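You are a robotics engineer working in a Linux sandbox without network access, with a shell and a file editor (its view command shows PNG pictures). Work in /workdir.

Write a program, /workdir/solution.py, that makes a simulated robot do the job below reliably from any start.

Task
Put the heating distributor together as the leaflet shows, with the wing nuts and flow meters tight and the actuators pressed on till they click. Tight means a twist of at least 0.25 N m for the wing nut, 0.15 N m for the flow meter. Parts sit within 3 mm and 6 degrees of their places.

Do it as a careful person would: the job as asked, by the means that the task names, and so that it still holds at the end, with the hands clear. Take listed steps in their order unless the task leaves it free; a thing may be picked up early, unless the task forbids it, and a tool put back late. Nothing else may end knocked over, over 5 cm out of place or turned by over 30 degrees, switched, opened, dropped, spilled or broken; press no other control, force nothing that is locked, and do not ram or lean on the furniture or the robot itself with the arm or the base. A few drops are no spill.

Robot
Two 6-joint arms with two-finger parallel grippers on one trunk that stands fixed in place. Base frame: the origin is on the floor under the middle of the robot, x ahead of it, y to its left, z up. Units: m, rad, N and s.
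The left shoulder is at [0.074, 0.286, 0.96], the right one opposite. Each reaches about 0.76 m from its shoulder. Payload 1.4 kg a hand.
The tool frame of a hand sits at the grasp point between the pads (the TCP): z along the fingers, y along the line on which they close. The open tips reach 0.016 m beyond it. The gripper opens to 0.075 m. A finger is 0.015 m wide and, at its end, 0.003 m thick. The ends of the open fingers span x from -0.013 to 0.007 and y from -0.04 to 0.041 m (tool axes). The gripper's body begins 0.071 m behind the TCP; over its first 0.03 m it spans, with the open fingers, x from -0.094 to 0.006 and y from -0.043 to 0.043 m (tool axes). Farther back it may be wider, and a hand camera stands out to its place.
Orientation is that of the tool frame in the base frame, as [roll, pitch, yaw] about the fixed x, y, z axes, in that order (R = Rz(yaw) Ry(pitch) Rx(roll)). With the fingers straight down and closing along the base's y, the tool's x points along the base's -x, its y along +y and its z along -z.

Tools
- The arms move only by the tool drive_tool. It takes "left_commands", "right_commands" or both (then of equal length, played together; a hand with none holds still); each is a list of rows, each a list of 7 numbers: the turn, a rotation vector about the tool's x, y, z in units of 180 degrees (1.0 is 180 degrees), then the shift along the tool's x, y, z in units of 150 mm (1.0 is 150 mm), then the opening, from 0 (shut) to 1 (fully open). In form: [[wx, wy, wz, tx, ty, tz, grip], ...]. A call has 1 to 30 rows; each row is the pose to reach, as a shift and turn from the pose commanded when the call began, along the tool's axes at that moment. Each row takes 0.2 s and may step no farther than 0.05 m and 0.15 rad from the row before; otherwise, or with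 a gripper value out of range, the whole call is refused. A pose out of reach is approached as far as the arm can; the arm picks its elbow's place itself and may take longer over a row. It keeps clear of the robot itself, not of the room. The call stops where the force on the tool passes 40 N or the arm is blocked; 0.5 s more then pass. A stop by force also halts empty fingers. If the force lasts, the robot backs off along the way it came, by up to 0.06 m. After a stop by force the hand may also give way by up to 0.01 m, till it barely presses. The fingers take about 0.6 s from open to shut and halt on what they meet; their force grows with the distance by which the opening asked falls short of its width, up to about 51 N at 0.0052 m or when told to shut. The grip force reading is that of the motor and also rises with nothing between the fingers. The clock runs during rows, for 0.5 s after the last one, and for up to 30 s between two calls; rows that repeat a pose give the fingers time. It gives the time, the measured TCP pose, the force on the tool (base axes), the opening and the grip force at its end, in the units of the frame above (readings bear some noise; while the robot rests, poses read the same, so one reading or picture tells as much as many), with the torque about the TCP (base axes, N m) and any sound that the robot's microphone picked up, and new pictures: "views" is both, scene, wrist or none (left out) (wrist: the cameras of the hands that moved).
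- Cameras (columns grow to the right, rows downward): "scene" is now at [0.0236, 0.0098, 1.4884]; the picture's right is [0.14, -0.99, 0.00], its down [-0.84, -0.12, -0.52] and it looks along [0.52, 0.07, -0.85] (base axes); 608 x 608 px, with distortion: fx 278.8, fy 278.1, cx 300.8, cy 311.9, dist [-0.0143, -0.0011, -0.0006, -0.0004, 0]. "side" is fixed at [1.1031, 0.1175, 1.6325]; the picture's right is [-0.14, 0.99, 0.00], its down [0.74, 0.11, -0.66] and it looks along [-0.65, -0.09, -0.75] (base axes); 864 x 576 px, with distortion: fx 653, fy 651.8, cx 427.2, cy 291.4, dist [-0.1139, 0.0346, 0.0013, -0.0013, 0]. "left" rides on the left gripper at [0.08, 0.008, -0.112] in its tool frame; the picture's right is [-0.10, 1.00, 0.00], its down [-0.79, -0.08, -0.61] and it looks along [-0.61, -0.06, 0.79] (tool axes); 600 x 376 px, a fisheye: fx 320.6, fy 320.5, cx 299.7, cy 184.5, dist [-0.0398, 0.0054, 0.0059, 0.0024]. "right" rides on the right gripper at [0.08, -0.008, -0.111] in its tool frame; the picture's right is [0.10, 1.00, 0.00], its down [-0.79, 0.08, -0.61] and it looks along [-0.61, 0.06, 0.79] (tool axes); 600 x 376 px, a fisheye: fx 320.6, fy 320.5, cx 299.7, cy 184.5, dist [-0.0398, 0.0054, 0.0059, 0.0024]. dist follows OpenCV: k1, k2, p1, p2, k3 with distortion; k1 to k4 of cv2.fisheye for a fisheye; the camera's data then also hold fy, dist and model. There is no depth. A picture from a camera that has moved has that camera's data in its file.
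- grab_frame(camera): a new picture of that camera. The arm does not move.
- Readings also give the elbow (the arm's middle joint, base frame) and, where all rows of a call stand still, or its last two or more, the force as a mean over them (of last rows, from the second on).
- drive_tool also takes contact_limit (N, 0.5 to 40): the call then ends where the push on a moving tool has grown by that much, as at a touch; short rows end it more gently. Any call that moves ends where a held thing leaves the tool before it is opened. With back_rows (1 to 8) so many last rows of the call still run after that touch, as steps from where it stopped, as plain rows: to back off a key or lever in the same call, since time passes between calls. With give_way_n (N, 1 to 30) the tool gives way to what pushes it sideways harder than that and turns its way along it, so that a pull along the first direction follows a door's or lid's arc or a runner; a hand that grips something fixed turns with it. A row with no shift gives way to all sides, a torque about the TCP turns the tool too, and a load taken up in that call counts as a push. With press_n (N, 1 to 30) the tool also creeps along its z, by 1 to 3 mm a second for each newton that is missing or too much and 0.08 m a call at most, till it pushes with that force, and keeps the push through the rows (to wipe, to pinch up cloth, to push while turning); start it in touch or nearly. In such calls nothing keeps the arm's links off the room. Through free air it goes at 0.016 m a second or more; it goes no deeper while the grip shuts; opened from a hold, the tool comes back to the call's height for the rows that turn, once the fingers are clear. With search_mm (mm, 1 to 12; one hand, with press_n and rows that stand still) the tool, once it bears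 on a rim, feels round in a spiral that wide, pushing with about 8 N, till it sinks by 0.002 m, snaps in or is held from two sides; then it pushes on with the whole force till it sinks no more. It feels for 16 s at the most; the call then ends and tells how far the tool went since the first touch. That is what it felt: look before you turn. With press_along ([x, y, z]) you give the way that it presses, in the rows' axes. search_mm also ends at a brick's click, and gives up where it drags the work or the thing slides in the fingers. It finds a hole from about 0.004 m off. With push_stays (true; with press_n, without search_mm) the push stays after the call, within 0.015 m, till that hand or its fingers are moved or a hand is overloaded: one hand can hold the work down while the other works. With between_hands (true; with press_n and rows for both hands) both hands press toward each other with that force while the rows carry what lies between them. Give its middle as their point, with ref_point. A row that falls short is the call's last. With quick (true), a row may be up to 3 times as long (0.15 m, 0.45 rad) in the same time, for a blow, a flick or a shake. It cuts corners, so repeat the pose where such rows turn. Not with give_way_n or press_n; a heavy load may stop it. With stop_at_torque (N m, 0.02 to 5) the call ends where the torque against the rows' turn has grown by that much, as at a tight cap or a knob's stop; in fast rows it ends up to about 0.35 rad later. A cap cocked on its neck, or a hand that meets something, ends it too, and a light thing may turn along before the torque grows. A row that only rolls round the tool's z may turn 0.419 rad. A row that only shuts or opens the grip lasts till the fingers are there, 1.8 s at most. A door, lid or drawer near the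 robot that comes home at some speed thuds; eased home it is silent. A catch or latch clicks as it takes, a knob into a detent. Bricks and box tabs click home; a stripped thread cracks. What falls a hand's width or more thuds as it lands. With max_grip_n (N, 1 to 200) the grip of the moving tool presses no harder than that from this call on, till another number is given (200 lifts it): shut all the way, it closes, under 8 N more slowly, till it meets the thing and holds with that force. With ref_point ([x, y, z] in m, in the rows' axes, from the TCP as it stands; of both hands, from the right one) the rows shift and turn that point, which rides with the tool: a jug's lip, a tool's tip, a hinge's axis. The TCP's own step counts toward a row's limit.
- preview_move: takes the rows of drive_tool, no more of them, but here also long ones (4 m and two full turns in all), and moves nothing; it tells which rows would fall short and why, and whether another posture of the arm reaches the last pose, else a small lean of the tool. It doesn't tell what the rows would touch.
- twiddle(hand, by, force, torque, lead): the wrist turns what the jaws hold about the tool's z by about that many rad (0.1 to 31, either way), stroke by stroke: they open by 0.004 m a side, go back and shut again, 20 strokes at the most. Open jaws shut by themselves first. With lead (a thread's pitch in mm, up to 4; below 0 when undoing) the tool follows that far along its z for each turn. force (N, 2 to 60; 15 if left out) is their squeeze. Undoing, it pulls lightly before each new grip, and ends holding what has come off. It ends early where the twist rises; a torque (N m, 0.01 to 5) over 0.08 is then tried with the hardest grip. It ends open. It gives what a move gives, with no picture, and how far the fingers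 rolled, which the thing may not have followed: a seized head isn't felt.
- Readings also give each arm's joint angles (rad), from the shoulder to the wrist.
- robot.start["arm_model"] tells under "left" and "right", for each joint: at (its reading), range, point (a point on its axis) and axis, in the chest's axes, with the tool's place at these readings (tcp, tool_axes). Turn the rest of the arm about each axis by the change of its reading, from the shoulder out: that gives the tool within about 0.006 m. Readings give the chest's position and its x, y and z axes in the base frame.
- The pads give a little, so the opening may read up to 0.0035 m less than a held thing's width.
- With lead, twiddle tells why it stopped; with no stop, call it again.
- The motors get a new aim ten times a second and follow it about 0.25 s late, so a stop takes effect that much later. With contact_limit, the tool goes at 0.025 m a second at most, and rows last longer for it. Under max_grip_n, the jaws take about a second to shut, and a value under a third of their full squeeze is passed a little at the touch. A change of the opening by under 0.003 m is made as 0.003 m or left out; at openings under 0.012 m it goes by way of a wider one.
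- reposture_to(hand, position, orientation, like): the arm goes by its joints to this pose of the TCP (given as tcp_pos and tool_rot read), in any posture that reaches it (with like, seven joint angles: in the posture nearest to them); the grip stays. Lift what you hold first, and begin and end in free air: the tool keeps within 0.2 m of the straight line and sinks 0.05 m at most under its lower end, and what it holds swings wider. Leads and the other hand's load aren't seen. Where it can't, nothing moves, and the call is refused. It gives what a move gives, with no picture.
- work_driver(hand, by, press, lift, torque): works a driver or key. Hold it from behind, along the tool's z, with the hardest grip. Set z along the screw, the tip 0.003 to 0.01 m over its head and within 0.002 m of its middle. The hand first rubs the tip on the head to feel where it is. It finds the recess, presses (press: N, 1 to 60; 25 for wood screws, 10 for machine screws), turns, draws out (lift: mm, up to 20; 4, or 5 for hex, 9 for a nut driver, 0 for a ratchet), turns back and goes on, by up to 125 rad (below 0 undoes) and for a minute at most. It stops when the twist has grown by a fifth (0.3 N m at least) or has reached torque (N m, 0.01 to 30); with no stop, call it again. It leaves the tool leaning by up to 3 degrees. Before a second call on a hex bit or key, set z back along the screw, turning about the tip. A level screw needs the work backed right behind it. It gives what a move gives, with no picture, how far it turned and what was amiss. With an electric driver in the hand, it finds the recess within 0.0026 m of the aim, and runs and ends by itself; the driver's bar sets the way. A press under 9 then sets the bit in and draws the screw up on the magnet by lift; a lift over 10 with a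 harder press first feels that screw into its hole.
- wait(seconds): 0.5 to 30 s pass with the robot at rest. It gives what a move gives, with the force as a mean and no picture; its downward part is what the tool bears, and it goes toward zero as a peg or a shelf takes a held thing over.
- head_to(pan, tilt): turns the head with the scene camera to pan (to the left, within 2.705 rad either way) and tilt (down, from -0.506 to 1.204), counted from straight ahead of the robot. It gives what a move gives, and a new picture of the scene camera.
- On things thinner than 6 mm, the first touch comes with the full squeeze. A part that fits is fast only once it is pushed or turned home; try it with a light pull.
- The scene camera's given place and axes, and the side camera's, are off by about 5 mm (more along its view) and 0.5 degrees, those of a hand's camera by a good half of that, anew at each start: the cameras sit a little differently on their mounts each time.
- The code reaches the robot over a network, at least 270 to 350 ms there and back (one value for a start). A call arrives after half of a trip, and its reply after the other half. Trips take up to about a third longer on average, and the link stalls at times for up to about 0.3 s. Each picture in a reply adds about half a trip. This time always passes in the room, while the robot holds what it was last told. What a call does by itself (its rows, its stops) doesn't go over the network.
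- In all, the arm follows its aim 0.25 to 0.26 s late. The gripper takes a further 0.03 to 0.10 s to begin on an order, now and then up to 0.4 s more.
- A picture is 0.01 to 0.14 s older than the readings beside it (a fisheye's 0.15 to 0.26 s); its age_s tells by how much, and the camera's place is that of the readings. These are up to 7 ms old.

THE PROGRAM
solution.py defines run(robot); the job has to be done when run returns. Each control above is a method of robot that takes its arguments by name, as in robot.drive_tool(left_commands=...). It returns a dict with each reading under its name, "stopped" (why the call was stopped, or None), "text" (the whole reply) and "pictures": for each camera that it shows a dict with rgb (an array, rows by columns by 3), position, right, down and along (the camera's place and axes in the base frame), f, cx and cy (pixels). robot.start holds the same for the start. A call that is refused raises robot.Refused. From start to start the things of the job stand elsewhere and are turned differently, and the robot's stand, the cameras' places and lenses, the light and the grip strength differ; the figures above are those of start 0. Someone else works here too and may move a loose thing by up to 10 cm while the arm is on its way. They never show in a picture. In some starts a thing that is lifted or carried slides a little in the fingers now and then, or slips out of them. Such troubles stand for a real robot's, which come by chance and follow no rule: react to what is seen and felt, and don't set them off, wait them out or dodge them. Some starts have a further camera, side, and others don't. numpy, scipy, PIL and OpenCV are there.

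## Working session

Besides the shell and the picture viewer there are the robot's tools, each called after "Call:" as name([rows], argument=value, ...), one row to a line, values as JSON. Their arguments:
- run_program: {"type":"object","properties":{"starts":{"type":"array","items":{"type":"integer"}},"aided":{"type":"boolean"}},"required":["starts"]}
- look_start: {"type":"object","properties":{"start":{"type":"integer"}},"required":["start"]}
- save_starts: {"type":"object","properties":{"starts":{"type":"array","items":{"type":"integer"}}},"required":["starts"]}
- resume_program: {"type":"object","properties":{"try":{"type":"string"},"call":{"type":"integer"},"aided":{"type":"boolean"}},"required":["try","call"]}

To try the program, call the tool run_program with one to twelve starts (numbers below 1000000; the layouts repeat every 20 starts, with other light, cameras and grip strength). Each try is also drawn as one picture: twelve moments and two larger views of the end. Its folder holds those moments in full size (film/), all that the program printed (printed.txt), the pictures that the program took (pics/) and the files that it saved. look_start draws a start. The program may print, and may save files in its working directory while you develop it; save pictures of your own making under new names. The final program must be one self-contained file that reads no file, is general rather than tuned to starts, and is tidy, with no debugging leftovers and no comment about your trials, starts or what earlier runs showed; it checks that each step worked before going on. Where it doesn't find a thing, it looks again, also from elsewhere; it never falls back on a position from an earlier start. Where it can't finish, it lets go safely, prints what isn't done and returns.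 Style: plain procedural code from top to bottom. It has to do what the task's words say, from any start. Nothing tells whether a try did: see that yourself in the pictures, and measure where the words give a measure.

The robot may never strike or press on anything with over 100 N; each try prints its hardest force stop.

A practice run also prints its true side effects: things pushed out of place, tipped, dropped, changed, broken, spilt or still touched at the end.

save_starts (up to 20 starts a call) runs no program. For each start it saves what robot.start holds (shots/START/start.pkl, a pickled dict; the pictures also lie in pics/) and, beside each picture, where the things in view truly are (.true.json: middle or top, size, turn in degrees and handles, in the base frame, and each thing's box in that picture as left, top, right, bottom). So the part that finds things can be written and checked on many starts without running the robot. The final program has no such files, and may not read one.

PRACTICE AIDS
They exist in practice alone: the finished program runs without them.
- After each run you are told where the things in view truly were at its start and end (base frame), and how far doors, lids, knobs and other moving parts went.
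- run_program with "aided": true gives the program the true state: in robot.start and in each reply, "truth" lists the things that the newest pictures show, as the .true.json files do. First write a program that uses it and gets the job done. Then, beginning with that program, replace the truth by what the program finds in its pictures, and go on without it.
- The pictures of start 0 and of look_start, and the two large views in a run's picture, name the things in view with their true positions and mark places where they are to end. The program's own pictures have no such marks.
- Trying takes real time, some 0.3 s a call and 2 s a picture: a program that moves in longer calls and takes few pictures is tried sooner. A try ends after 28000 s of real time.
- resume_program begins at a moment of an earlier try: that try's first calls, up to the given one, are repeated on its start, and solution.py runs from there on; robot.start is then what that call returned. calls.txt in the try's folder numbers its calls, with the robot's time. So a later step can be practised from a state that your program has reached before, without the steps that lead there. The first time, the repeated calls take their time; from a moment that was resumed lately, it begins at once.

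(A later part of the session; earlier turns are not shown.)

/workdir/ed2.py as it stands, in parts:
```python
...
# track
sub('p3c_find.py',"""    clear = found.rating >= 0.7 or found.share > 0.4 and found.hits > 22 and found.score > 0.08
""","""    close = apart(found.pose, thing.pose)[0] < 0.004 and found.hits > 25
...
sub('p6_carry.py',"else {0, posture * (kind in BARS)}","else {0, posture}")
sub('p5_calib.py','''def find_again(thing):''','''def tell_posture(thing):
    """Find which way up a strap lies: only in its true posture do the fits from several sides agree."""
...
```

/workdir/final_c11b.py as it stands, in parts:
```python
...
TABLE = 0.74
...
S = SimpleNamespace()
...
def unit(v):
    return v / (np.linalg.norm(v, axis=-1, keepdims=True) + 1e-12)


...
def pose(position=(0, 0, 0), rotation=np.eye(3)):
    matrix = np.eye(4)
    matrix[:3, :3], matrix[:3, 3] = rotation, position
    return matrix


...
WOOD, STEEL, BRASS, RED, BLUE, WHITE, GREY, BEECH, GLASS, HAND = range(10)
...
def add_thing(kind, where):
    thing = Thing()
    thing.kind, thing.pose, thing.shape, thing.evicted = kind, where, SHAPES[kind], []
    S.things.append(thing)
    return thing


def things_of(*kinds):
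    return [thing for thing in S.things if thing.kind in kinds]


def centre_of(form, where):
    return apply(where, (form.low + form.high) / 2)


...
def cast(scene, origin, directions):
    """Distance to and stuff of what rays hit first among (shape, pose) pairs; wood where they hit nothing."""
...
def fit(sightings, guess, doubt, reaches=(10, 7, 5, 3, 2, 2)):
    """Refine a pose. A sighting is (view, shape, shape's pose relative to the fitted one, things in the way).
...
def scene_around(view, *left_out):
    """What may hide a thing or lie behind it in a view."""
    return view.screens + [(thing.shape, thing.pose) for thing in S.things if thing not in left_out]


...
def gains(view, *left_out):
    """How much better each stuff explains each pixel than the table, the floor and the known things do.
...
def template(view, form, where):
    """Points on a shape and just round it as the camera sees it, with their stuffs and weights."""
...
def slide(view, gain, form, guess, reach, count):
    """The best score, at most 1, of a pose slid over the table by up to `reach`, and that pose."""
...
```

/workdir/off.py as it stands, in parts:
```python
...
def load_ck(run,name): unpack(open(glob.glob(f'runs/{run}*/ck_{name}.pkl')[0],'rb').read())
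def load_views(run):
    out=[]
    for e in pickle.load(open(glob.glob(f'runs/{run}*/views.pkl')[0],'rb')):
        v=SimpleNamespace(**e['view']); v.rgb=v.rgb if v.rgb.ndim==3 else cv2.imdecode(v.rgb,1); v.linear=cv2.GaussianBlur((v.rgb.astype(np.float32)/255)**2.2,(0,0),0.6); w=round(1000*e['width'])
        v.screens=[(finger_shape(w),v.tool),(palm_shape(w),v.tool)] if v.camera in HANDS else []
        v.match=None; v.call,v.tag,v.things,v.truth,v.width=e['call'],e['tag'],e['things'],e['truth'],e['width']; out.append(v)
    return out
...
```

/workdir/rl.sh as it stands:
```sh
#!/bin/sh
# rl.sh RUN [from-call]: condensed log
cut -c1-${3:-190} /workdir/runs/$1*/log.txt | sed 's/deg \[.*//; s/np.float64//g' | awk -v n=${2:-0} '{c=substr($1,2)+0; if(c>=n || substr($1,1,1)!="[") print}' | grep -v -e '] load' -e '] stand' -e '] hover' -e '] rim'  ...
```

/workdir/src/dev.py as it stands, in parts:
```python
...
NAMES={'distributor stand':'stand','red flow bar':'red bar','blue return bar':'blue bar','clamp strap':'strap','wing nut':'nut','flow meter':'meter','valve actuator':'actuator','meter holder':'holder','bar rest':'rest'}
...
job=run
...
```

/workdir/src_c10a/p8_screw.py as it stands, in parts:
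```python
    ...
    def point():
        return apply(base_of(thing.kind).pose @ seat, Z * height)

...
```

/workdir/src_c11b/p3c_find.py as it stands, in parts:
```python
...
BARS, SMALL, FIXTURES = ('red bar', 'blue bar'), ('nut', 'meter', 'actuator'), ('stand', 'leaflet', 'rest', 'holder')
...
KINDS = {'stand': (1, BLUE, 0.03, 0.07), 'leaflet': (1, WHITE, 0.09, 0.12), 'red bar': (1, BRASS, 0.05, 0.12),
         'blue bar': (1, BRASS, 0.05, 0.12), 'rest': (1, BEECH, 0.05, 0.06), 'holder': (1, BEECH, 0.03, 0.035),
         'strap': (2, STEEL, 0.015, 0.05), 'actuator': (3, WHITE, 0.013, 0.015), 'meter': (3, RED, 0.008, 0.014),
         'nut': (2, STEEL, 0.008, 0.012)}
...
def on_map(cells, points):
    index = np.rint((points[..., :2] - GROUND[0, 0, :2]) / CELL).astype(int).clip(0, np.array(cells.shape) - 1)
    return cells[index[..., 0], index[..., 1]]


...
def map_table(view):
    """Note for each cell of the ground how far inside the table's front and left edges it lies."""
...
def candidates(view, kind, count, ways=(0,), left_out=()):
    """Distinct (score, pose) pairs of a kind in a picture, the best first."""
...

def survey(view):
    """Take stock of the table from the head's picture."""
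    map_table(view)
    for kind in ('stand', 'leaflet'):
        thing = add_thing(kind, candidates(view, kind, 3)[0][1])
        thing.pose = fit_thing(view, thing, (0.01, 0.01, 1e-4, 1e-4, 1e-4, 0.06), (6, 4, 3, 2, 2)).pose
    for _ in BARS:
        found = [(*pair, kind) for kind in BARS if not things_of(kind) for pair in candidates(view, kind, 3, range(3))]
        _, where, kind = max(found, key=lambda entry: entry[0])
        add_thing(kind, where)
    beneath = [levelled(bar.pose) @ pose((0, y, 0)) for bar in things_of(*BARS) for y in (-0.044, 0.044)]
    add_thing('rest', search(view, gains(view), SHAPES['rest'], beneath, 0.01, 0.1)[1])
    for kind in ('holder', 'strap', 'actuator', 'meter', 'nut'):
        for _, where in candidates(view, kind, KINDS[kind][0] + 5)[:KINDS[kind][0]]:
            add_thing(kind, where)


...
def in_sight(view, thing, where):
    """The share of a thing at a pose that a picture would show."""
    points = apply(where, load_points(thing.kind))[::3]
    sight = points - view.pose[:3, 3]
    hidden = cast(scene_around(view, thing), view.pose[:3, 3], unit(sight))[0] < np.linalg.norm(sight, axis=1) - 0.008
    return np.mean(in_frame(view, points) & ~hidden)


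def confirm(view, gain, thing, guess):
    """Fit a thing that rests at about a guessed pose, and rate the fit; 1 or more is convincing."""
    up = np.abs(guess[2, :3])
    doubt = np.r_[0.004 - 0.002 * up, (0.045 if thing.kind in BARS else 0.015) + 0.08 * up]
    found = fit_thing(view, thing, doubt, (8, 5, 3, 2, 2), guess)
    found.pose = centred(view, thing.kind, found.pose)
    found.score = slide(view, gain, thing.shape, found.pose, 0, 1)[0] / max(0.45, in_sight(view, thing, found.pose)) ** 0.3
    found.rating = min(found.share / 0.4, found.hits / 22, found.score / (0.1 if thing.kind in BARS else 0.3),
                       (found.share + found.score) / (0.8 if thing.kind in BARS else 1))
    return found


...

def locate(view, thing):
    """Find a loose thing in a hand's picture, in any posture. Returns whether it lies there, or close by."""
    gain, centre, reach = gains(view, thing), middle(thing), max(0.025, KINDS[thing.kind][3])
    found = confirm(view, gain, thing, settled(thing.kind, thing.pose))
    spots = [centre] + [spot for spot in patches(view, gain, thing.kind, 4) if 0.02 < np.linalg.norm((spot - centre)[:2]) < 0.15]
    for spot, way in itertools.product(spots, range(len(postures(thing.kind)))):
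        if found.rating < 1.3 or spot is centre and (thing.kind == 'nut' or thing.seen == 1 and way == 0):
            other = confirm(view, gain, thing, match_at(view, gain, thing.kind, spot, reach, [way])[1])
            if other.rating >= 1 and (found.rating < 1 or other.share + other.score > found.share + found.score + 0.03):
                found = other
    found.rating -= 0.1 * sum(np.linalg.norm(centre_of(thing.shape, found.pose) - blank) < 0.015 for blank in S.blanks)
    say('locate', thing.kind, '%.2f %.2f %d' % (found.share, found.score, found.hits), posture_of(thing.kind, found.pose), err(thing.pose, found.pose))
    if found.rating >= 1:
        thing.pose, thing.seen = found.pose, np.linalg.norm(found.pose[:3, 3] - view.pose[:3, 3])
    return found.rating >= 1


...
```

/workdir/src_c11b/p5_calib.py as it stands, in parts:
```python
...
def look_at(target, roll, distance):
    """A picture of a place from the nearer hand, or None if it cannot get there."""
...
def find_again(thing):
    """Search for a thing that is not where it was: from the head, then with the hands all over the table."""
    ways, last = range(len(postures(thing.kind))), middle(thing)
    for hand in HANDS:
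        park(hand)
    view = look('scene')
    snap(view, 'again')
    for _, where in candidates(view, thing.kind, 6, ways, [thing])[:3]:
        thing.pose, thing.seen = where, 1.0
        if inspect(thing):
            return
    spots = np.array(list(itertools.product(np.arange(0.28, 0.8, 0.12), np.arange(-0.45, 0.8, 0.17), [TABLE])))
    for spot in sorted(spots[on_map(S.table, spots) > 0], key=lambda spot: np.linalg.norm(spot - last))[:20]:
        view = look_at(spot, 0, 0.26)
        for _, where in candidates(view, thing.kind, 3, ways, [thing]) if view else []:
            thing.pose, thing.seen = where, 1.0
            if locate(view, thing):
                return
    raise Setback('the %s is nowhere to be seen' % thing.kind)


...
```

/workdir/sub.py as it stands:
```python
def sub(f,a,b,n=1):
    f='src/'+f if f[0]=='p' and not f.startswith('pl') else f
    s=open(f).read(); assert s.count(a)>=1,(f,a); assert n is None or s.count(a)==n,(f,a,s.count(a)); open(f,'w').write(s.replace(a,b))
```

View /workdir/v/a.png

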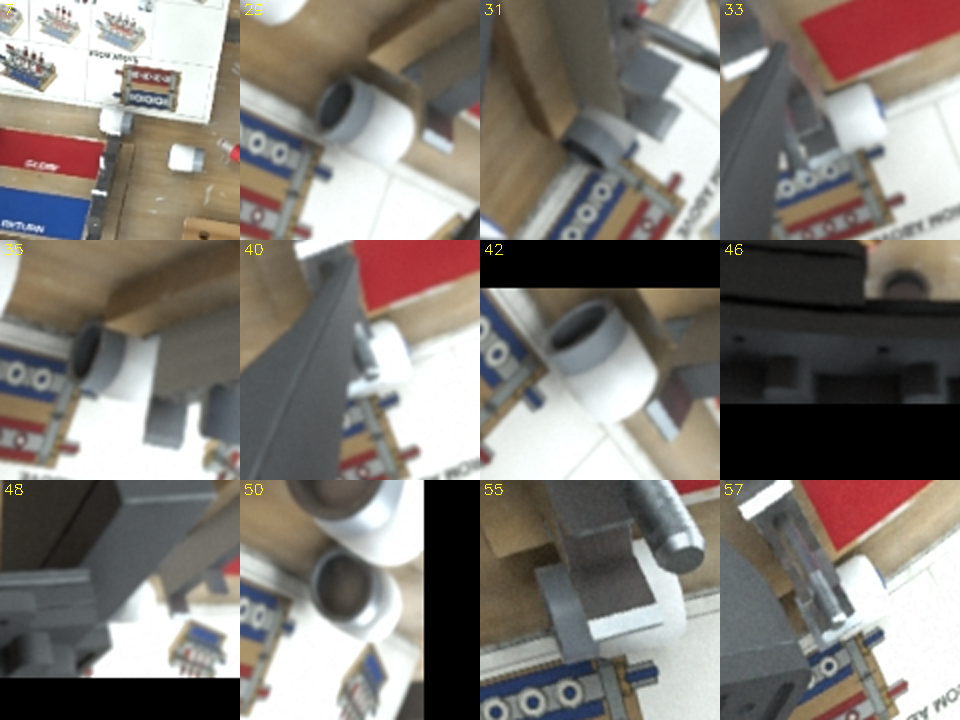

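```bash
cd /workdir && python3 - <<'EOF'
exec(open('sub.py').read())
sub('p3c_find.py','''def confirm(view, gain, thing, guess):''','''def best_score(view, thing, where):
    """The score that a thing at a pose can get at most, with other things before and behind it."""
    points, stuff, weight = template(view, thing.shape, where)
    sight = points - view.pose[:3, 3]
    depth, other = cast(scene_around(view, thing)[len(view.screens):], view.pose[:3, 3], unit(sight))
    lost = (depth < np.linalg.norm(sight, axis=1) - 0.008) | (other == stuff)
    return np.where(weight > 0, np.where(lost, -0.4, 1), np.where(other == WOOD, -1, -0.4)) @ weight


def confirm(view, gain, thing, guess):''')
sub('p3c_find.py','''    found.score = slide(view, gain, thing.shape, found.pose, 0, 1)[0] / max(0.45, in_sight(view, thing, found.pose)) ** 0.3
''','''    possible = max(0.45, best_score(view, thing, found.pose)) ** 0.7 if thing.kind == 'actuator' else 1
    found.score = slide(view, gain, thing.shape, found.pose, 0, 1)[0] / min(possible, max(0.45, in_sight(view, thing, found.pose)) ** 0.3)
''')
EOF
cat > t_head.py <<'EOF'
exec(open("off.py").read())
import sys
say=lambda *a:None
for r in sys.argv[1:]:
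    load_ck(r,'cal'); V=load_views(r); v=V[0]; TR={}
    for w in V:
        if w.call<75:
            for t in w.truth or []:
                if all(np.linalg.norm(np.array(t['centre'])-c)>.005 for c in TR.get(t['name'],[])): TR.setdefault(t['name'],[]).append(np.array(t['centre']))
    S.things=[]; map_table(v); real=S.things
    survey(v); S.things=[t for t in S.things if t.kind not in SMALL+('strap',)]
    for name,kind in NAMES.items():
        if kind not in SMALL+('strap',): continue
        C=candidates(v,kind,KINDS[kind][0]+6); g=gains(v); th=add_thing(kind,pose((5,5,0))); out=[]
        for s,w in C:
            f=confirm(v,g,th,w); true=min(np.linalg.norm((centre_of(th.shape,w)-c)[:2]) for c in TR[name])<.03
            out.append((true,s,f.share,f.score,w))
        S.things.remove(th)
        for o in out:
            if o[0]: add_thing(kind,o[4])
        T=[o for o in out if o[0]]; F=[o for o in out if not o[0]] or [(0,0,0,0)]
        print(r[-3:],'%-8s'%kind,len(T),'/',KINDS[kind][0],'old %.2f %.2f'%(min(o[1] for o in T),max(o[1] for o in F)),' sum %.2f %.2f'%(min(o[2]+o[3] for o in T),max(o[2]+o[3] for o in F)),' mix %.2f %.2f'%(min(o[1]+.5*o[2] for o in T),max(o[1]+.5*o[2] for o in F)),flush=True)
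EOF
(OMP_NUM_THREADS=1 python3 t_head.py 046_start{210,201,202,205,206,207} > t1.txt 2>&1 &) ; OMP_NUM_THREADS=1 python3 t_head.py 046_start{208,209,211,216,217,218} > t2.txt 2>&1; sleep 5; cat t1.txt t2.txt | sort -k2,2 -s | cut -c1-120
```

```text
210 actuator 3 / 3 old 0.37 0.44  sum 1.30 0.81  mix 0.82 0.61
201 actuator 3 / 3 old 0.71 0.45  sum 1.59 0.74  mix 1.15 0.64
202 actuator 3 / 3 old 0.66 0.47  sum 1.38 0.85  mix 1.03 0.68
208 actuator 3 / 3 old 0.68 0.45  sum 1.56 0.95  mix 1.13 0.73
209 actuator 3 / 3 old 0.59 0.45  sum 1.41 0.74  mix 0.99 0.60
211 actuator 3 / 3 old 0.70 0.46  sum 1.44 0.85  mix 1.08 0.67
216 actuator 3 / 3 old 0.64 0.47  sum 1.49 0.74  mix 1.08 0.65
217 actuator 3 / 3 old 0.69 0.45  sum 1.54 0.84  mix 1.15 0.67
218 actuator 3 / 3 old 0.72 0.44  sum 1.66 0.73  mix 1.20 0.62
210 meter    3 / 3 old 0.60 0.23  sum 1.33 0.52  mix 0.97 0.41
201 meter    3 / 3 old 0.59 0.22  sum 1.32 0.61  mix 0.97 0.40
202 meter    3 / 3 old 0.62 0.14  sum 1.34 0.87  mix 1.01 0.50
208 meter    3 / 3 old 0.53 0.16  sum 1.08 0.46  mix 0.81 0.32
209 meter    3 / 3 old 0.54 0.16  sum 1.08 0.75  mix 0.82 0.47
211 meter    3 / 3 old 0.48 0.16  sum 1.15 0.69  mix 0.85 0.45
216 meter    3 / 3 old 0.57 0.14  sum 1.22 0.36  mix 0.91 0.29
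217 meter    3 / 3 old 0.53 0.14  sum 1.21 0.61  mix 0.87 0.37
218 meter    3 / 3 old 0.53 0.34  sum 1.34 1.08  mix 0.96 0.58
210 nut      2 / 2 old 0.45 0.36  sum 1.07 0.69  mix 0.80 0.60
201 nut      2 / 2 old 0.61 0.52  sum 1.51 1.00  mix 1.08 0.73
202 nut      1 / 2 old 0.51 0.40  sum 1.36 0.93  mix 0.94 0.62
208 nut      2 / 2 old 0.55 0.48  sum 1.36 0.98  mix 0.98 0.74
209 nut      2 / 2 old 0.57 0.50  sum 1.41 0.97  mix 1.02 0.77
211 nut      2 / 2 old 0.50 0.43  sum 1.09 0.98  mix 0.82 0.72
216 nut      2 / 2 old 0.54 0.48  sum 1.33 0.98  mix 0.95 0.73
217 nut      2 / 2 old 0.54 0.47  sum 1.49 0.95  mix 1.03 0.75
218 nut      2 / 2 old 0.39 0.46  sum 1.20 0.87  mix 0.82 0.74
210 strap    2 / 2 old 0.77 0.34  sum 1.51 0.67  mix 1.16 0.57
201 strap    2 / 2 old 0.73 0.36  sum 1.48 0.75  mix 1.12 0.56
202 strap    2 / 2 old 0.77 0.20  sum 1.57 0.83  mix 1.17 0.52
208 strap    2 / 2 old 0.73 0.35  sum 1.45 0.68  mix 1.11 0.57
209 strap    2 / 2 old 0.69 0.37  sum 1.51 0.71  mix 1.10 0.55
211 strap    2 / 2 old 0.70 0.35  sum 1.43 0.62  mix 1.10 0.53
216 strap    2 / 2 old 0.69 0.33  sum 1.41 1.08  mix 1.06 0.67
217 strap    2 / 2 old 0.75 0.38  sum 1.55 0.83  mix 1.16 0.61
218 strap    2 / 2 old 0.78 0.45  sum 1.49 0.96  mix 1.16 0.71
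```

```bash
cd /workdir && cat t1.txt | tail -12 | cut -c1-120; cp -r src src_c12_pre; python3 - <<'EOF'
exec(open('sub.py').read())
sub('p3c_find.py','''def survey(view):''','''def likeliest(view, thing, count, ways=(0,)):
    """Poses in which a part may lie in a picture, ranked by how well both its colours and its outline fit."""
    gain = gains(view, thing)
    fits = [(confirm(view, gain, thing, where), where) for _, where in candidates(view, thing.kind, count, ways, [thing])]
    return [where for found, where in sorted(fits, key=lambda pair: -pair[0].share - pair[0].score)]


def survey(view):''')
sub('p3c_find.py','''    for kind in ('holder', 'strap', 'actuator', 'meter', 'nut'):
        for _, where in candidates(view, kind, KINDS[kind][0] + 5)[:KINDS[kind][0]]:
            add_thing(kind, where)
''','''    add_thing('holder', candidates(view, 'holder', 6)[0][1])
    for kind in ('strap', 'actuator', 'meter', 'nut'):
        parts = [add_thing(kind, pose()) for _ in range(KINDS[kind][0])]
        for thing, where in zip(parts, itertools.cycle(likeliest(view, parts[0], len(parts) + 7))):
            thing.pose = where
''')
sub('p3c_find.py','''                       (found.share + found.score) / (0.8 if thing.kind in BARS else 1))''',
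'''                       (found.share + found.score) / (0.8 if thing.kind in BARS else 1.2 if thing.kind == 'actuator' else 1))''')
sub('p3c_find.py','''    found.rating -= 0.1 * sum(np.linalg.norm(centre_of(thing.shape, found.pose) - blank) < 0.015 for blank in S.blanks)
''','''    centre = centre_of(thing.shape, found.pose)
    found.rating -= 0.1 * sum(np.linalg.norm(centre - blank) < 0.015 for blank in S.blanks) + 0.15 * among_others(centre)
''')
sub('p3c_find.py','''def locate(view, thing):''','''def among_others(point):
    """Whether a point lies to the far right, among things that are no part of this job."""
    return point[1] < things_of('stand')[0].pose[1, 3] - 0.52


def locate(view, thing):''')
sub('p5_calib.py','''    for _, where in candidates(view, thing.kind, 6, ways, [thing])[:3]:
''','''    for where in likeliest(view, thing, 9, ways)[:3]:
''')
sub('p5_calib.py','''    spots = np.array(list(itertools.product(np.arange(0.28, 0.8, 0.12), np.arange(-0.45, 0.8, 0.17), [TABLE])))
    for spot in sorted(spots[on_map(S.table, spots) > 0], key=lambda spot: np.linalg.norm(spot - last))[:20]:
        view = look_at(spot, 0, 0.26)
        for _, where in candidates(view, thing.kind, 3, ways, [thing]) if view else []:
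''','''    across = things_of('stand')[0].pose[1, 3] + np.arange(-0.48, 0.4, 0.16)
    spots = np.array(list(itertools.product(np.arange(0.28, 0.8, 0.12), across, [TABLE])))
    for spot in sorted(spots[on_map(S.table, spots) > 0], key=lambda spot: np.linalg.norm(spot - last)):
        view = look_at(spot, S.random.choice([0, 1.2, -1.2]), 0.26) or look_at(spot, 0, 0.26)
        for where in likeliest(view, thing, 4, ways)[:2] if view else []:
''')
EOF
grep -n "nut" runs/046_start202/log.txt | grep -e locate | head -12 | cut -c1-120; ./rl.sh 046_start202 0 150 | sed -n 1,60p | grep -v 'locate' | head -30
```

```text
210 strap    2 / 2 old 0.77 0.34  sum 1.51 0.67  mix 1.16 0.57
210 nut      2 / 2 old 0.45 0.36  sum 1.07 0.69  mix 0.80 0.60
210 meter    3 / 3 old 0.60 0.23  sum 1.33 0.52  mix 0.97 0.41
210 actuator 3 / 3 old 0.37 0.44  sum 1.30 0.81  mix 0.82 0.61
201 strap    2 / 2 old 0.73 0.36  sum 1.48 0.75  mix 1.12 0.56
201 nut      2 / 2 old 0.61 0.52  sum 1.51 1.00  mix 1.08 0.73
201 meter    3 / 3 old 0.59 0.22  sum 1.32 0.61  mix 0.97 0.40
201 actuator 3 / 3 old 0.71 0.45  sum 1.59 0.74  mix 1.15 0.64
202 strap    2 / 2 old 0.77 0.20  sum 1.57 0.83  mix 1.17 0.52
202 nut      1 / 2 old 0.51 0.40  sum 1.36 0.93  mix 0.94 0.62
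202 meter    3 / 3 old 0.62 0.14  sum 1.34 0.87  mix 1.01 0.50
202 actuator 3 / 3 old 0.66 0.47  sum 1.38 0.85  mix 1.03 0.68
1:[42 t135] locate nut 0.82 0.83 95 0 [ 0.5 -2.6  0.3] mm [ 0.  -0.1 -6. ] deg
19:[56 t175] locate nut 0.06 0.20 7 0 [-1.1  2.7  0.1] mm [ 0.  -0.   1.5] deg
21:[58 t183] locate nut 0.00 0.10 0 0 [ 0.  0. -0.] mm [-0.  0. -0.] deg
22:[61 t195] locate nut 0.00 -0.30 0 0 [ 0.  0. -0.] mm [-0.  0. -0.] deg
24:[63 t205] locate nut 0.04 0.20 4 0 [-0.8  3.2  0.2] mm [ 0.  -0.   1.4] deg
25:[65 t212] locate nut 0.00 0.07 0 0 [ 0.  0. -0.] mm [-0.  0. -0.] deg
26:[68 t225] locate nut 0.00 -0.31 0 0 [ 0.  0. -0.] mm [-0.  0. -0.] deg
27:[73 t243] locate nut 0.70 0.61 72 0 [ 0.6 -0.   0.5] mm [  0.2 -17.3  -0.1] deg
35:[90 t280] locate nut 0.76 0.79 87 4 [ 0.2 -1.6 -0.1] mm [ -8.7 -14.7   0.2] deg
496:[619 t1239] locate nut 0.68 0.69 75 3 [-2.9  0.3 -0.4] mm [ 0.3 17.2 -0.5] deg
508:[644 t1302] locate nut 0.82 0.67 86 1 [-8.6 -6.  -0.6] mm [ -0.    0.  178.8] deg
512:[648 t1312] locate nut 0.87 0.64 90 1 [ 47.  -72.6   0.4] mm [ 0.1  0.1 -7.7] deg
[61 t195] checkpoint cal
[73 t243] aside nut right True [ 0.6047 -0.2292  0.7483]
[75 t248] track nut 0.83 0.58 81 shown 1.00 0 [-1.5  1.3 -0.5] mm [-0.2  0.2 -0. ] deg
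[78 t252] track nut 0.76 0.50 71 shown 1.00 0 [-2.   0.9 -1. ] mm [-0.   0.   0.1] deg
[80 t257] at grasp [-0.1  0.  -0.5] mm [ 0.   0.1 -0.3] deg
[81 t259] closed 0.0093 31.2 ([0.3, 0.4, -0.5], [0.04, 0.03, -0.01])
[85 t271]   lower 1 2.6 [-8.7, -2.6, 5.1]
[88 t276] laid ([0.61, -0.22, 0.748], 150.0, 90)
[90 t280] plan red bar left 1  0.034 [-9.  0.  7.]  10/48 -> 10/48 [0.4962 0.197  0.807 ] 5.6
[93 t293] track red bar 0.80 0.38 171 shown 0.67 0 [1.4 0.9 0.1] mm [-0.7  0.1 -0.2] deg
[95 t296] track red bar 0.86 0.30 161 shown 0.58 0 [1.4 1.1 0. ] mm [ 0.1  0.3 -0.1] deg
[98 t302] at grasp [-0.1  0.  -0.8] mm [-0.  -0.1 -0.3] deg
[99 t304] closed 0.0338 50.5 ([0.5, 0.2, -0.3], [-0.1, 0.02, -0.01])
[109 t325] likeness 0
[110 t327]   lower 2 -2.1 [-5.8, 2.1, -4.8]
[111 t327] PECK red bar 0 [-0. -0.] [ 0.8 -0.7] True -10.0 ('true', array([-15.4,   0.7,   5. ]), (98.0, 2))
[113 t332]   lower 2 5.3 [-4.9, 0.5, -2.1]
[114 t334]   lower 5 4.0 [-8.8, 3.0, -0.3]
[118 t339] PLACED red bar 0.68 0.31 132 [-1.   0.1  0.2] [ 0.1 -0.   0.2] ([0.498, 0.179, 0.804], 99.0, 0)
[118 t339] DONE red bar ([0.498, 0.179, 0.804], 99.0, 0)
[118 t339] checkpoint red1
[118 t339] plan blue bar left 2  0.034 [-13.   0.   7.]  25/63 -> 25/63 [0.3785 0.5547 0.781 ] 16.8
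[120 t348] track blue bar 0.79 0.35 197 shown 0.77 0 [0.1 0.2 0.4] mm [0.2 0.1 0.2] deg
[123 t352] track blue bar 0.76 0.23 151 shown 0.75 0 [ 0.2  0.7 -0.5] mm [-0.   0.1  0.2] deg
[128 t361] at grasp [ 0.3 -0.2  0.4] mm [ 0.3 -0.3  0. ] deg
[129 t362] closed 0.0338 49.8 ([-3.0, -1.6, -0.6], [0.05, -0.1, -0.01])
[134 t376]   lower 2 4.5 [-3.6, -2.2, 0.3]
[135 t378]   lower 5 4.4 [-8.2, -4.9, 3.8]
[138 t384] laid ([0.37, 0.535, 0.778], 60.0, 0)
[140 t387] plan blue bar left 1  0.027 [ 0.  1. 35.]  34/72 -> 35/73 [0.6048 0.215  0.8071] 11.0
```

```bash
cd /workdir && ./rl.sh 046_start202 160 175 | awk '{c=substr($1,2)+0; if(c<=620) print}' | grep -v -e likeness -e ' lower ' -e 'locate' -e 'track' | sed "s/array//g; s/'true', //" | awk '!/PECK/ || ++n<=9 || n%4==0' | head -60
```

```text
[170 t442] PECK blue bar 0 [-0. -0.] [-0.4 -0.4] True -7.8 (([-16.8,  -0.2,   9. ]), (98.0, 1))
[177 t454] PLACED blue bar 0.77 0.44 366 [ 0.3 -0.1  0.4] [-0.4 -0.  -0.1] ([0.607, 0.196, 0.804], 98.0, 0)
[177 t454] DONE blue bar ([0.607, 0.196, 0.804], 98.0, 0)
[177 t454] checkpoint blue1
[177 t454] plan strap left 1  0.022 [ 0.  3. 21.] [0.  0.1] 20/58 -> 20/58 [0.5347 0.3094 0.813 ] 4.2
[189 t476] at grasp [-3.3  4.   2.2] mm [-0.7 -1.   0.1] deg
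[190 t478] closed 0.0215 49.5 ([0.0, 0.2, -0.9], [0.0, 0.03, -0.01])
[203 t501] PECK strap 0 [-0. -0.] [-0.5  0.4] True -7.1 (([-0.6,  2.5, 21.5]), (-82.0, 2))
[210 t513] PLACED strap 0.95 0.05 52 [0.  1.1 0.7] [-0.  -0.1  0.7] ([0.535, 0.308, 0.822], -81.0, 0)
[210 t513] DONE strap ([0.535, 0.308, 0.822], -81.0, 0)
[210 t513] checkpoint strap1
[210 t513] plan strap left 1  0.022 [ 0. -0. 20.] [0.  0.1] 35/73 -> 35/73 [0.5654 0.1029 0.8128] 6.0
[218 t532] at grasp [-0.1 -0.3 -0.8] mm [-0.   0.4  0. ] deg
[219 t533] closed 0.0217 50.0 ([-1.2, 0.1, -0.7], [-0.02, -0.08, 0.02])
[235 t562] PECK strap 0 [-0. -0.] [-0.2  0.1] False 1.0 (([-0.6,  2.7, 30.5]), (99.0, 0))
[248 t581] PECK strap 1 [-0.  -1.5] [-0.2 -1.4] False 1.2 (([-0.6,  2.7, 31.5]), (98.0, 2))
[261 t601] PECK strap 2 [-0.   1.5] [0.3 1.8] False 0.8 (([-0.1,  6.7, 31.5]), (97.0, 5))
[267 t610] PECK strap 3 [ 1.2 -0.3] [ 1.  -0.7] False 1.1 (([ 1.6,  4.4, 31.5]), (97.0, 5))
[278 t627] PECK strap 4 [-0.9  1.2] [-1.1  1. ] False 0.4 (([-1.4,  4.8, 31.5]), (97.0, 5))
[288 t641] PECK strap 5 [-0.  -2.7] [ 0.3 -2.2] False -1.0 (([ 0.3,  2.6, 31.5]), (97.0, 5))
[299 t658] PECK strap 6 [1.2 0.9] [1.2 1.3] False -0.1 (([ 0.9,  6.6, 31.5]), (97.0, 5))
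[333 t710] PECK strap 9 [-0.3 -3.3] [ 0.  -2.8] False -0.2 (([ 1.7,  5.4, 31.5]), (97.0, 6))
[380 t781] PECK strap 13 [-1.2 -3.3] [-1.6 -3.8] False -2.7 (([-1.5,  3.9, 31.5]), (97.0, 6))
[425 t848] PECK strap 17 [2.4 1.8] [2.5 2. ] False -0.8 (([ 2.2,  8.4, 32.5]), (97.0, 6))
[492 t950] PECK strap 21 [-1.8 -2.1] [-1.9 -2.6] False -0.9 (([-1.2,  5.8, 31.5]), (97.0, 5))
[519 t992] SETBACK the strap does not go into its seat
[525 t1008] laid ([0.399, 0.107, 0.747], 28.0, 0)
[534 t1032] posture [1.64, 1.05, 0.87] 3 ([0.399, 0.107, 0.747], 28.0, 0)
[534 t1032] plan strap left 1  0.022 [-1.  2. 22.] [-6.9  0.2] 26/63 -> 26/63 [0.567  0.1006 0.8137] 7.2
[544 t1057] at grasp [-0.2  0.4 -0.8] mm [-0.6 -0.3 -0.1] deg
[545 t1058] closed 0.0217 50.2 ([-1.6, 0.8, -0.6], [-0.03, -0.06, -0.02])
[549 t1068] SETBACK the left arm cannot go straight to its goal
[555 t1085] laid ([0.396, 0.095, 0.747], 150.0, 0)
[564 t1112] posture [1.67, 1.25, 0.5] 3 ([0.396, 0.095, 0.747], 150.0, 0)
[564 t1112] plan strap left 1  0.022 [-0. -2. 19.] [0.  0.4] 50/88 -> 50/87 [0.5722 0.0986 0.8157] 9.1
[574 t1142] at grasp [-0.3  0.  -1.2] mm [-0.2  0.1  0.4] deg
[575 t1144] closed 0.0215 50.2 ([-1.0, 0.7, -0.6], [0.07, 0.0, -0.02])
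[595 t1179] PLACED strap 0.97 -0.12 58 [-0.8  1.5  0.9] [-0.1  0.   0.7] ([0.565, 0.102, 0.822], 99.0, 0)
[595 t1179] DONE strap ([0.565, 0.102, 0.822], 99.0, 0)
[595 t1179] checkpoint strap2
[595 t1179] plan nut right 3  0.041 [ 0.  9. 10.]  30/68 -> 30/68 [ 0.4    -0.1506  0.7483] 15.5
[608 t1209] at grasp [-0.   0.4 -0.2] mm [ 0.3  0.1 -0.1] deg
[609 t1212] closed 0.0407 29.2 ([0.8, 0.9, -0.6], [-0.01, 0.04, 0.02])
[617 t1233] laid ([0.397, -0.14, 0.748], 179.0, 90)
[619 t1239] plan nut right 2  0.041 [ 2.  8. 17.]  15/23 -> 48/85 [0.3956 0.0975 0.744 ] 9.7
```

```bash
cd /workdir && ./rl.sh 046_start202 640 150 | awk '{c=substr($1,2)+0; if(c<=1500 || (c>1800&&c<2200)) print}' | grep -e PECK -e SETBACK -e 'plan ' -e 'side play' -e DONE -e closed | sed "s/array//g; s/'true', //" | awk '!/PECK/ {n=0} !/PECK/ || ++n<=3 || n%6==0' | cut -c1-135 | head -70
```

```text
[644 t1302] plan nut left 1  0.016 [-2.  0. 19.]  20/58 -> 20/58 [0.5349 0.3093 0.8377] 4.1
[646 t1307] SETBACK the nut is not where it was
[650 t1318] plan nut left 1  0.016 [-2.  0. 19.]  20/58 -> 20/58 [0.5349 0.3093 0.8377] 4.1
[658 t1337] closed 0.0158 49.6 ([-3.0, 1.9, 0.3], [0.01, -0.04, -0.01])
[670 t1357] PECK nut 0 [-0. -0.] [-0.2 -0.3] True -6.0 (([ 0.2,  1.4, 18.5]), (174.0, 0))
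[673 t1362] side play 0.4 [0.4 0.3 0.1]
[676 t1367] stroke plan nut left 150.0 ['24', '24', '24', '24', '24', '24', '24', '24'] 0.0
[766 t1682] DONE nut ([0.535, 0.309, 0.841], 85.0, 0)
[766 t1682] plan nut right 3  0.041 [-3.  9. 10.]  30/68 -> 30/68 [ 0.3894 -0.14    0.7482] 17.5
[782 t1718] closed 0.0175 29.3 ([0.6, -0.2, 2.0], [-0.02, 0.07, 0.01])
[783 t1720] SETBACK the fingers missed the nut
[786 t1728] plan nut right 3 rough 0.009 [10. 12.  5.]  36/74 -> 36/74 [ 0.4    -0.1506  0.7482] 22.8
[796 t1747] closed 0.0095 32.3 ([0.9, -0.4, 1.0], [0.02, 0.01, 0.03])
[805 t1770] plan nut right 2  0.041 [ 2.  8. 17.]  15/23 -> 48/85 [ 0.3956 -0.1425  0.744 ] 11.1
[816 t1791] closed 0.0397 29.1 ([-1.1, -2.3, -0.5], [-0.01, 0.04, 0.01])
[825 t1814] plan nut left 1  0.016 [ 5. -0. 18.]  35/73 -> 35/72 [0.5659 0.1015 0.8375] 5.7
[834 t1841] closed 0.0158 50.0 ([-0.3, -0.1, 0.0], [0.0, -0.01, 0.01])
[848 t1864] PECK nut 0 [-0. -0.] [-0.  -0.3] False 1.5 (([-0.8, -5.3, 27.5]), (174.0, 1))
[854 t1873] PECK nut 1 [0.3 1.2] [0.1 1.4] False 1.9 (([-0.6, -4.3, 27.5]), (174.0, 2))
[864 t1888] PECK nut 2 [-0.6 -1.5] [-0.3 -1.3] False 1.7 (([-0.9, -6.3, 27.5]), (174.0, 2))
[898 t1938] PECK nut 5 [0.9 2.1] [0.9 2.3] False 0.4 (([-0.4, -2.4, 26.5]), (174.0, 4))
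[961 t2030] PECK nut 11 [ 0.3 -3. ] [ 0.1 -3.4] False 1.3 (([-0.3, -9.4, 26.5]), (175.0, 7))
[1033 t2135] PECK nut 17 [ 1.2 -2.4] [ 1.5 -2.7] False -0.0 (([  0.5, -10.6,  26.5]), (175.0, 8))
[1096 t2229] PECK nut 23 [0.9 4.2] [1.  4.1] False -4.9 (([-0.4, -2.4, 21.5]), (175.0, 9))
[1097 t2231] SETBACK the nut does not go into its seat
[1105 t2251] plan nut left 1  0.016 [ 5. -0. 18.]  35/73 -> 35/72 [0.5666 0.1013 0.8373] 5.7
[1113 t2268] closed 0.0158 50.1 ([-0.3, -0.2, 0.2], [0.04, 0.04, 0.02])
[1125 t2288] PECK nut 0 [-0. -0.] [-0.1 -0.1] False 2.0 (([-4.6, -3.8, 27.5]), (144.0, 1))
[1135 t2303] PECK nut 1 [0.9 0.9] [0.4 0.9] False 2.2 (([-3.6, -3.9, 27.5]), (144.0, 1))
[1155 t2332] PECK nut 2 [-1.2 -1.2] [-1.2 -0.3] False 1.9 (([-4.7, -4.8, 27.5]), (144.0, 1))
[1187 t2380] PECK nut 5 [1.8 1.5] [1.7 1.8] False 0.5 (([-1.3, -2.2, 26.5]), (144.0, 2))
[1254 t2478] PECK nut 11 [1.2 2.4] [1.1 2.5] False 2.0 (([-3.3, -1.9, 27.5]), (144.0, 1))
[1310 t2560] PECK nut 17 [-0.  -1.2] [-0.2 -1.5] False 1.6 (([-5. , -6.8, 27.5]), (143.0, 3))
[1370 t2647] PECK nut 23 [-0.   3.3] [0.  3.3] False 1.0 (([-6.9, -5.5, 27.5]), (144.0, 3))
[1371 t2650] SETBACK the nut does not go into its seat
[1379 t2671] plan nut left 1  0.016 [ 4. -0. 18.]  30/68 -> 30/68 [0.5656 0.0994 0.8381] 5.8
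[1387 t2687] closed 0.0158 49.9 ([0.9, -0.2, 0.2], [0.0, -0.01, -0.03])
[1403 t2714] PECK nut 0 [-0. -0.] [0.2 0.4] False 0.8 (([-1.6, -4.2, 27.5]), (160.0, 1))
[1412 t2728] PECK nut 1 [-0.6 -0.9] [-0.7 -1. ] False 2.8 (([-3.7, -4.9, 27.5]), (160.0, 0))
[1431 t2755] PECK nut 2 [0.9 1.5] [2.1 3.5] False -5.7 (([-0.1, -0.4, 18.5]), (160.0, 0))
[1459 t2797] PECK nut 5 [-0.9  0.6] [-0.8  0.2] False 2.7 (([-3.6, -3.9, 27.5]), (160.0, 1))
[1804 t3644] plan meter left 1  0.026 [ 0.  7. 31.]  35/4 -> 55/93 [0.4967 0.1972 0.8309] 8.9
[1813 t3672] closed 0.0247 39.3 ([-0.2, -0.5, -0.3], [-0.01, 0.0, 0.01])
[1839 t3717] PECK meter 0 [-0. -0.] [ 0.9 -1.1] False 10.6 (([ -0.9, -13.7,  42. ]), (-143.0, 4))
[1854 t3739] PECK meter 1 [-0.3  0.6] [-0.1  0.7] False 2.1 (([-0.9, -0.5, 40. ]), (-144.0, 3))
[1866 t3758] PECK meter 2 [-0.6 -0.6] [-0.7  1.8] False 0.8 (([-0.9, -0.5, 37. ]), (-144.0, 0))
[1910 t3823] PECK meter 5 [0.9 0.3] [0.7 0.5] False 2.9 (([ 0.1, -0.7, 40. ]), (-144.0, 1))
[1994 t3948] PECK meter 11 [-1.2  3. ] [-1.5  2.8] False -0.4 (([-0.7,  0.5, 37. ]), (-144.0, 0))
[2072 t4065] PECK meter 17 [-1.2 -2.1] [-0.4 -3.3] False 4.0 (([-0.3, -9.7, 42. ]), (-144.0, 1))
[2140 t4168] PECK meter 23 [-2.1 -0.6] [-0.8 -0.4] False 3.7 (([-1.2, -2.5, 41. ]), (-144.0, 2))
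[2141 t4171] SETBACK the meter does not go into its seat
[2149 t4194] plan meter left 2  0.026 [-0.  8. 30.]  30/68 -> 30/68 [0.416  0.2077 0.7531] 13.5
[2160 t4216] closed 0.0245 38.7 ([1.8, -1.2, 0.2], [0.05, 0.04, -0.01])
[2170 t4237] plan meter left 1  0.026 [ 0.  7. 31.]  35/4 -> 55/93 [0.4978 0.1964 0.8302] 8.9
[2179 t4256] closed 0.0249 39.5 ([0.8, -0.9, 0.2], [0.06, -0.02, -0.03])
```

```bash
cd /workdir && ./rl.sh 046_start216 560 200 | awk '{c=substr($1,2)+0; if(c<=1100) print}' | grep -e STROKE -e SETBACK -e 'plan ' -e 'side play' -e DONE -e PECK | sed "s/array//g; s/'true', //" | awk '/STROKE/ && /stiff 0/ && ++n%5 {next} {print}' | cut -c1-150 | head -80
```

```text
[592 t1389] STROKE nut 540.0 11 0.0169 0.0156 twist 0.12 stiff 0 az -20.299999999999997 astray [ 3.7 -3.   5.5] 
[606 t1431] STROKE nut 900.0 22 0.0161 0.0156 twist 0.1 stiff 0 az -75.3 astray [-3.7 -1.8  4. ] 
[620 t1481] STROKE nut 1440.0 11 0.0159 0.0156 twist 0.1 stiff 0 az -20.5 astray [-4.1 -3.   2.5] 
[631 t1520] STROKE nut 1800.0 22 0.0406 0.0408 twist 0.12 stiff 0 az -75.1 astray [-2.6 -1.   3.2] 
[645 t1570] STROKE nut 2340.0 11 0.0406 0.0408 twist 0.1 stiff 0 az -20.0 astray [-0.7 -3.2  1.6] 
[663 t1624] STROKE nut 2880.0 22 0.0153 0.0151 twist 0.09 stiff 0 az -75.5 astray [-5.3 -1.9  3. ] 
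[700 t1716] STROKE nut 3420.0 11 0.0166 0.0153 twist 0.1 stiff 0 az -20.299999999999997 astray [-3.2 -4.1  4.8] 
[705 t1731] STROKE nut 3600.0 4 0.04 0.0403 twist 0.12 stiff 1 az 15.900000000000006 astray [ 0.4 -4.6  0.6] 
[706 t1733] STROKE nut 3600.0 8 0.04 0.0403 twist 0.14 stiff 1 az -4.299999999999997 astray [-0.  -4.7  2.3] 
[707 t1735] STROKE nut 3600.0 12 0.04 0.0403 twist 0.13 stiff 1 az -24.599999999999994 astray [-1.1 -3.9  3. ] 
[708 t1737] STROKE nut 3600.0 15 0.04 0.0406 twist 0.09 stiff 1 az -39.7 astray [-1.  -3.5  4.3] 
[709 t1739] STROKE nut 3600.0 19 0.04 0.0406 twist 0.12 stiff 1 az -59.8 astray [-1.8 -2.1  4.5] 
[710 t1741] STROKE nut 3600.0 22 0.04 0.0403 twist 0.13 stiff 1 az -75.0 astray [-2.5 -0.9  4.5] 
[714 t1753] STROKE nut 3780.0 4 0.0148 0.0148 twist 0.09 stiff 2 az 14.900000000000006 astray [-3.3 -3.3  2.5] 
[715 t1755] STROKE nut 3780.0 8 0.0148 0.0146 twist 0.14 stiff 2 az -4.799999999999997 astray [-4.5 -3.7  3.8] 
[718 t1760] STROKE nut 3780.0 12 0.0148 0.0029 twist 0.23 stiff 2 az -24.5 astray [-10.6  -3.4  -0.7] 
[722 t1770] STROKE nut 3960.0 4 0.0151 0.0151 twist 0.1 stiff 3 az 14.299999999999997 astray [-0.  -3.7 -0.5] 
[723 t1772] STROKE nut 3960.0 8 0.0151 0.0151 twist 0.24 stiff 3 az -5.0 astray [-0.6 -3.9  0.6] 
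[724 t1774] STROKE nut 3960.0 12 0.0151 0.0151 twist 0.33 stiff 3 az -24.599999999999994 astray [-1.2 -4.   1.7] 
[725 t1776] STROKE nut 3960.0 15 0.0151 0.0156 twist 0.3 stiff 3 az -39.5 astray [-0.2 -3.9  2.1] 
[726 t1778] STROKE nut 3960.0 19 0.0151 0.0156 twist 0.05 stiff 3 az -60.4 astray [ 0.2 -2.5  1.7] 
[727 t1780] STROKE nut 3960.0 22 0.0151 0.0151 twist 0.41 stiff 3 az -74.0 astray [-0.1 -1.6  1.8] 
[731 t1791] STROKE nut 4140.0 4 0.04 0.039 twist 0.05 stiff 4 az 15.700000000000003 astray [-4.2 -5.3  4.1] 
[734 t1796] STROKE nut 4140.0 8 0.04 0.0 twist -0.11 stiff 4 az -5.200000000000003 astray [-8.5 -4.4 -3.5] 
[753 t1831] STROKE nut 4320.0 4 0.0382 0.0031 twist 0.13 stiff 6 az 13.799999999999997 astray [-7.6 -2.9  1.9] 
[761 t1845] STROKE nut 4500.0 4 0.0143 0.0029 twist -0.05 stiff 7 az 14.400000000000006 astray [-10.2  -3.8   0.7] 
[768 t1858] STROKE nut 4680.0 4 0.0151 0.0148 twist 0.07 stiff 8 az 14.700000000000003 astray [-1.2 -1.9  2.6] 
[769 t1860] STROKE nut 4680.0 8 0.0151 0.0148 twist 0.22 stiff 8 az -5.0 astray [-1.6 -2.4  3.4] 
[770 t1862] STROKE nut 4680.0 12 0.0151 0.0148 twist 0.25 stiff 8 az -25.0 astray [-3.2 -2.5  4.6] 
[773 t1866] STROKE nut 4680.0 15 0.0151 0.0029 twist 0.34 stiff 8 az -39.3 astray [-10.1  -2.7   0.8] 
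[782 t1884] STROKE nut 4860.0 4 0.039 0.0031 twist -0.02 stiff 9 az 14.299999999999997 astray [-7. -3. -0.] 
[794 t1905] STROKE nut 5040.0 4 0.0161 0.0148 twist 0.02 stiff 11 az 14.599999999999994 astray [-0.6 -2.5  5. ] 
[795 t1907] STROKE nut 5040.0 8 0.0161 0.0148 twist 0.1 stiff 11 az -5.200000000000003 astray [-1.3 -2.9  6.1] 
[796 t1909] STROKE nut 5040.0 12 0.0161 0.0148 twist 0.14 stiff 11 az -25.200000000000003 astray [-1.5 -3.2  7. ] 
[797 t1911] STROKE nut 5040.0 15 0.0161 0.0148 twist 0.19 stiff 11 az -39.7 astray [-1.4 -3.4  7.9] 
[798 t1914] STROKE nut 5040.0 19 0.0161 0.0151 twist 0.36 stiff 11 az -59.5 astray [-1.6 -3.9  8.1] 
[799 t1915] STROKE nut 5040.0 22 0.0161 0.0151 twist 0.43 stiff 11 az -74.1 astray [-2.1 -3.3  8.6] 
[802 t1921] SETBACK the nut does not come tight
[802 t1921] stroke plan nut left 110.0 ['61', '48', '48', '48', '48', '48'] -7.2
[814 t1948] STROKE nut 5220.0 15 0.0406 0.0153 twist 0.34 stiff 1 az -38.9 astray [ 5.3 -3.6  0.5] 
[815 t1950] STROKE nut 5220.0 19 0.0406 0.0159 twist 0.17 stiff 1 az -59.3 astray [ 3.3 -3.1  2.3] 
[816 t1952] STROKE nut 5220.0 22 0.0406 0.0151 twist 0.38 stiff 1 az -73.8 astray [ 2.2 -2.2  2.6] 
[821 t1965] STROKE nut 5400.0 4 0.0403 0.0395 twist 0.08 stiff 2 az 15.900000000000006 astray [-2.6 -3.6  1.7] 
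[824 t1970] STROKE nut 5400.0 8 0.0403 0.0192 twist -0.22 stiff 2 az -6.400000000000006 astray [ 4.3 -1.1  0.4] 
[825 t1973] STROKE nut 5400.0 12 0.0403 0.0153 twist 0.32 stiff 2 az -24.799999999999997 astray [ 3.1 -3.2  1.3] 
[826 t1975] STROKE nut 5400.0 15 0.0403 0.0159 twist 0.19 stiff 2 az -39.8 astray [ 4.3 -3.6  1.3] 
[827 t1977] STROKE nut 5400.0 19 0.0403 0.0151 twist 0.35 stiff 2 az -59.1 astray [ 2.7 -3.   2.5] 
[828 t1979] STROKE nut 5400.0 22 0.0403 0.0148 twist 0.45 stiff 2 az -73.3 astray [ 2.  -2.1  3.1] 
[832 t1991] STROKE nut 5580.0 4 0.04 0.04 twist 0.4 stiff 3 az 16.700000000000003 astray [-0.  -3.4 -1.2] 
[835 t1996] STROKE nut 5580.0 8 0.04 0.0211 twist -0.03 stiff 3 az -5.700000000000003 astray [10.  -1.8 -0.5] 
[836 t1998] STROKE nut 5580.0 12 0.04 0.0153 twist 0.25 stiff 3 az -24.5 astray [ 3.3 -3.2 -1. ] 
[837 t2000] STROKE nut 5580.0 15 0.04 0.0159 twist 0.2 stiff 3 az -39.9 astray [ 2.4 -3.4  1.3] 
[838 t2003] STROKE nut 5580.0 19 0.04 0.0148 twist 0.27 stiff 3 az -59.6 astray [ 0.6 -2.9  2.7] 
[839 t2004] STROKE nut 5580.0 22 0.04 0.0148 twist 0.44 stiff 3 az -73.6 astray [-0.  -1.9  2.9] 
[843 t2016] STROKE nut 5760.0 4 0.0403 0.0398 twist 0.24 stiff 4 az 16.400000000000006 astray [-1.6 -3.5  1.2] 
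[846 t2022] STROKE nut 5760.0 8 0.0403 0.0029 twist -0.1 stiff 4 az -5.400000000000006 astray [-8.3 -3.   0.1] 
[852 t2034] STROKE nut 5940.0 4 0.0143 0.0026 twist 0.12 stiff 5 az 14.700000000000003 astray [-9.5 -3.  -0.1] 
[858 t2045] STROKE nut 6120.0 4 0.0146 0.0031 twist 0.11 stiff 6 az 14.700000000000003 astray [-6.7 -3.1  1. ] 
[864 t2057] STROKE nut 6300.0 4 0.0146 0.0029 twist -0.01 stiff 7 az 14.099999999999994 astray [-7.9 -3.2  1.1] 
[868 t2066] STROKE nut 6480.0 4 0.0148 0.0143 twist 0.09 stiff 8 az 15.099999999999994 astray [-3.3 -2.1  0.9] 
[871 t2071] STROKE nut 6480.0 8 0.0148 0.0029 twist -0.05 stiff 8 az -5.400000000000006 astray [-8.1 -2.3  0.3] 
[881 t2090] STROKE nut 6660.0 4 0.0161 0.0148 twist 0.09 stiff 10 az 14.799999999999997 astray [-1.5 -3.3  3.9] 
[882 t2092] STROKE nut 6660.0 8 0.0161 0.0148 twist 0.1 stiff 10 az -4.900000000000006 astray [-2. -4.  5.] 
[883 t2094] STROKE nut 6660.0 12 0.0161 0.0148 twist 0.11 stiff 10 az -25.400000000000006 astray [-2.7 -4.4  6.3] 
[884 t2096] STROKE nut 6660.0 15 0.0161 0.0148 twist 0.16 stiff 10 az -39.9 astray [-2.9 -4.2  7.2] 
[885 t2098] STROKE nut 6660.0 19 0.0161 0.0151 twist 0.38 stiff 10 az -59.2 astray [-3.9 -3.8  8.3] 
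[886 t2100] STROKE nut 6660.0 22 0.0161 0.0151 twist 0.4 stiff 10 az -73.8 astray [-4.3 -2.6  9.1] 
[893 t2116] STROKE nut 6840.0 4 0.04 0.0382 twist 0.03 stiff 11 az 15.200000000000003 astray [-0.6 -5.   5.3] 
[896 t2121] STROKE nut 6840.0 8 0.04 0.0213 twist 0.08 stiff 11 az -5.5 astray [ 6.3 -2.6  1.2] 
[897 t2124] STROKE nut 6840.0 12 0.04 0.0151 twist 0.23 stiff 11 az -24.799999999999997 astray [ 1.6 -4.5  0.7] 
[898 t2126] STROKE nut 6840.0 15 0.04 0.0159 twist 0.26 stiff 11 az -39.6 astray [ 2.7 -4.4  0.9] 
[899 t2128] STROKE nut 6840.0 19 0.04 0.0153 twist 0.01 stiff 11 az -60.3 astray [ 2.  -4.1  1.4] 
[900 t2129] STROKE nut 6840.0 22 0.04 0.0151 twist 0.45 stiff 11 az -73.7 astray [ 1.  -3.3  1.8] 
[903 t2134] SETBACK the nut does not come tight
[903 t2134] stroke plan nut left 110.0 ['61', '48', '48', '48', '48', '48'] -7.2
[917 t2165] STROKE nut 7020.0 15 0.0408 0.0153 twist 0.34 stiff 1 az -38.5 astray [ 4.3 -3.1  1.1] 
[918 t2167] STROKE nut 7020.0 19 0.0408 0.0156 twist 0.11 stiff 1 az -59.5 astray [ 3.3 -2.7  1.8] 
[919 t2169] STROKE nut 7020.0 22 0.0408 0.0151 twist 0.4 stiff 1 az -73.3 astray [ 3.2 -2.1  1.9] 
[923 t2180] STROKE nut 7200.0 4 0.04 0.04 twist 0.4 stiff 2 az 16.799999999999997 astray [-1.5 -2.6 -1.3] 
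[926 t2185] STROKE nut 7200.0 8 0.04 0.0211 twist -0.06 stiff 2 az -5.700000000000003 astray [10.  -1.2 -1.6] 
```

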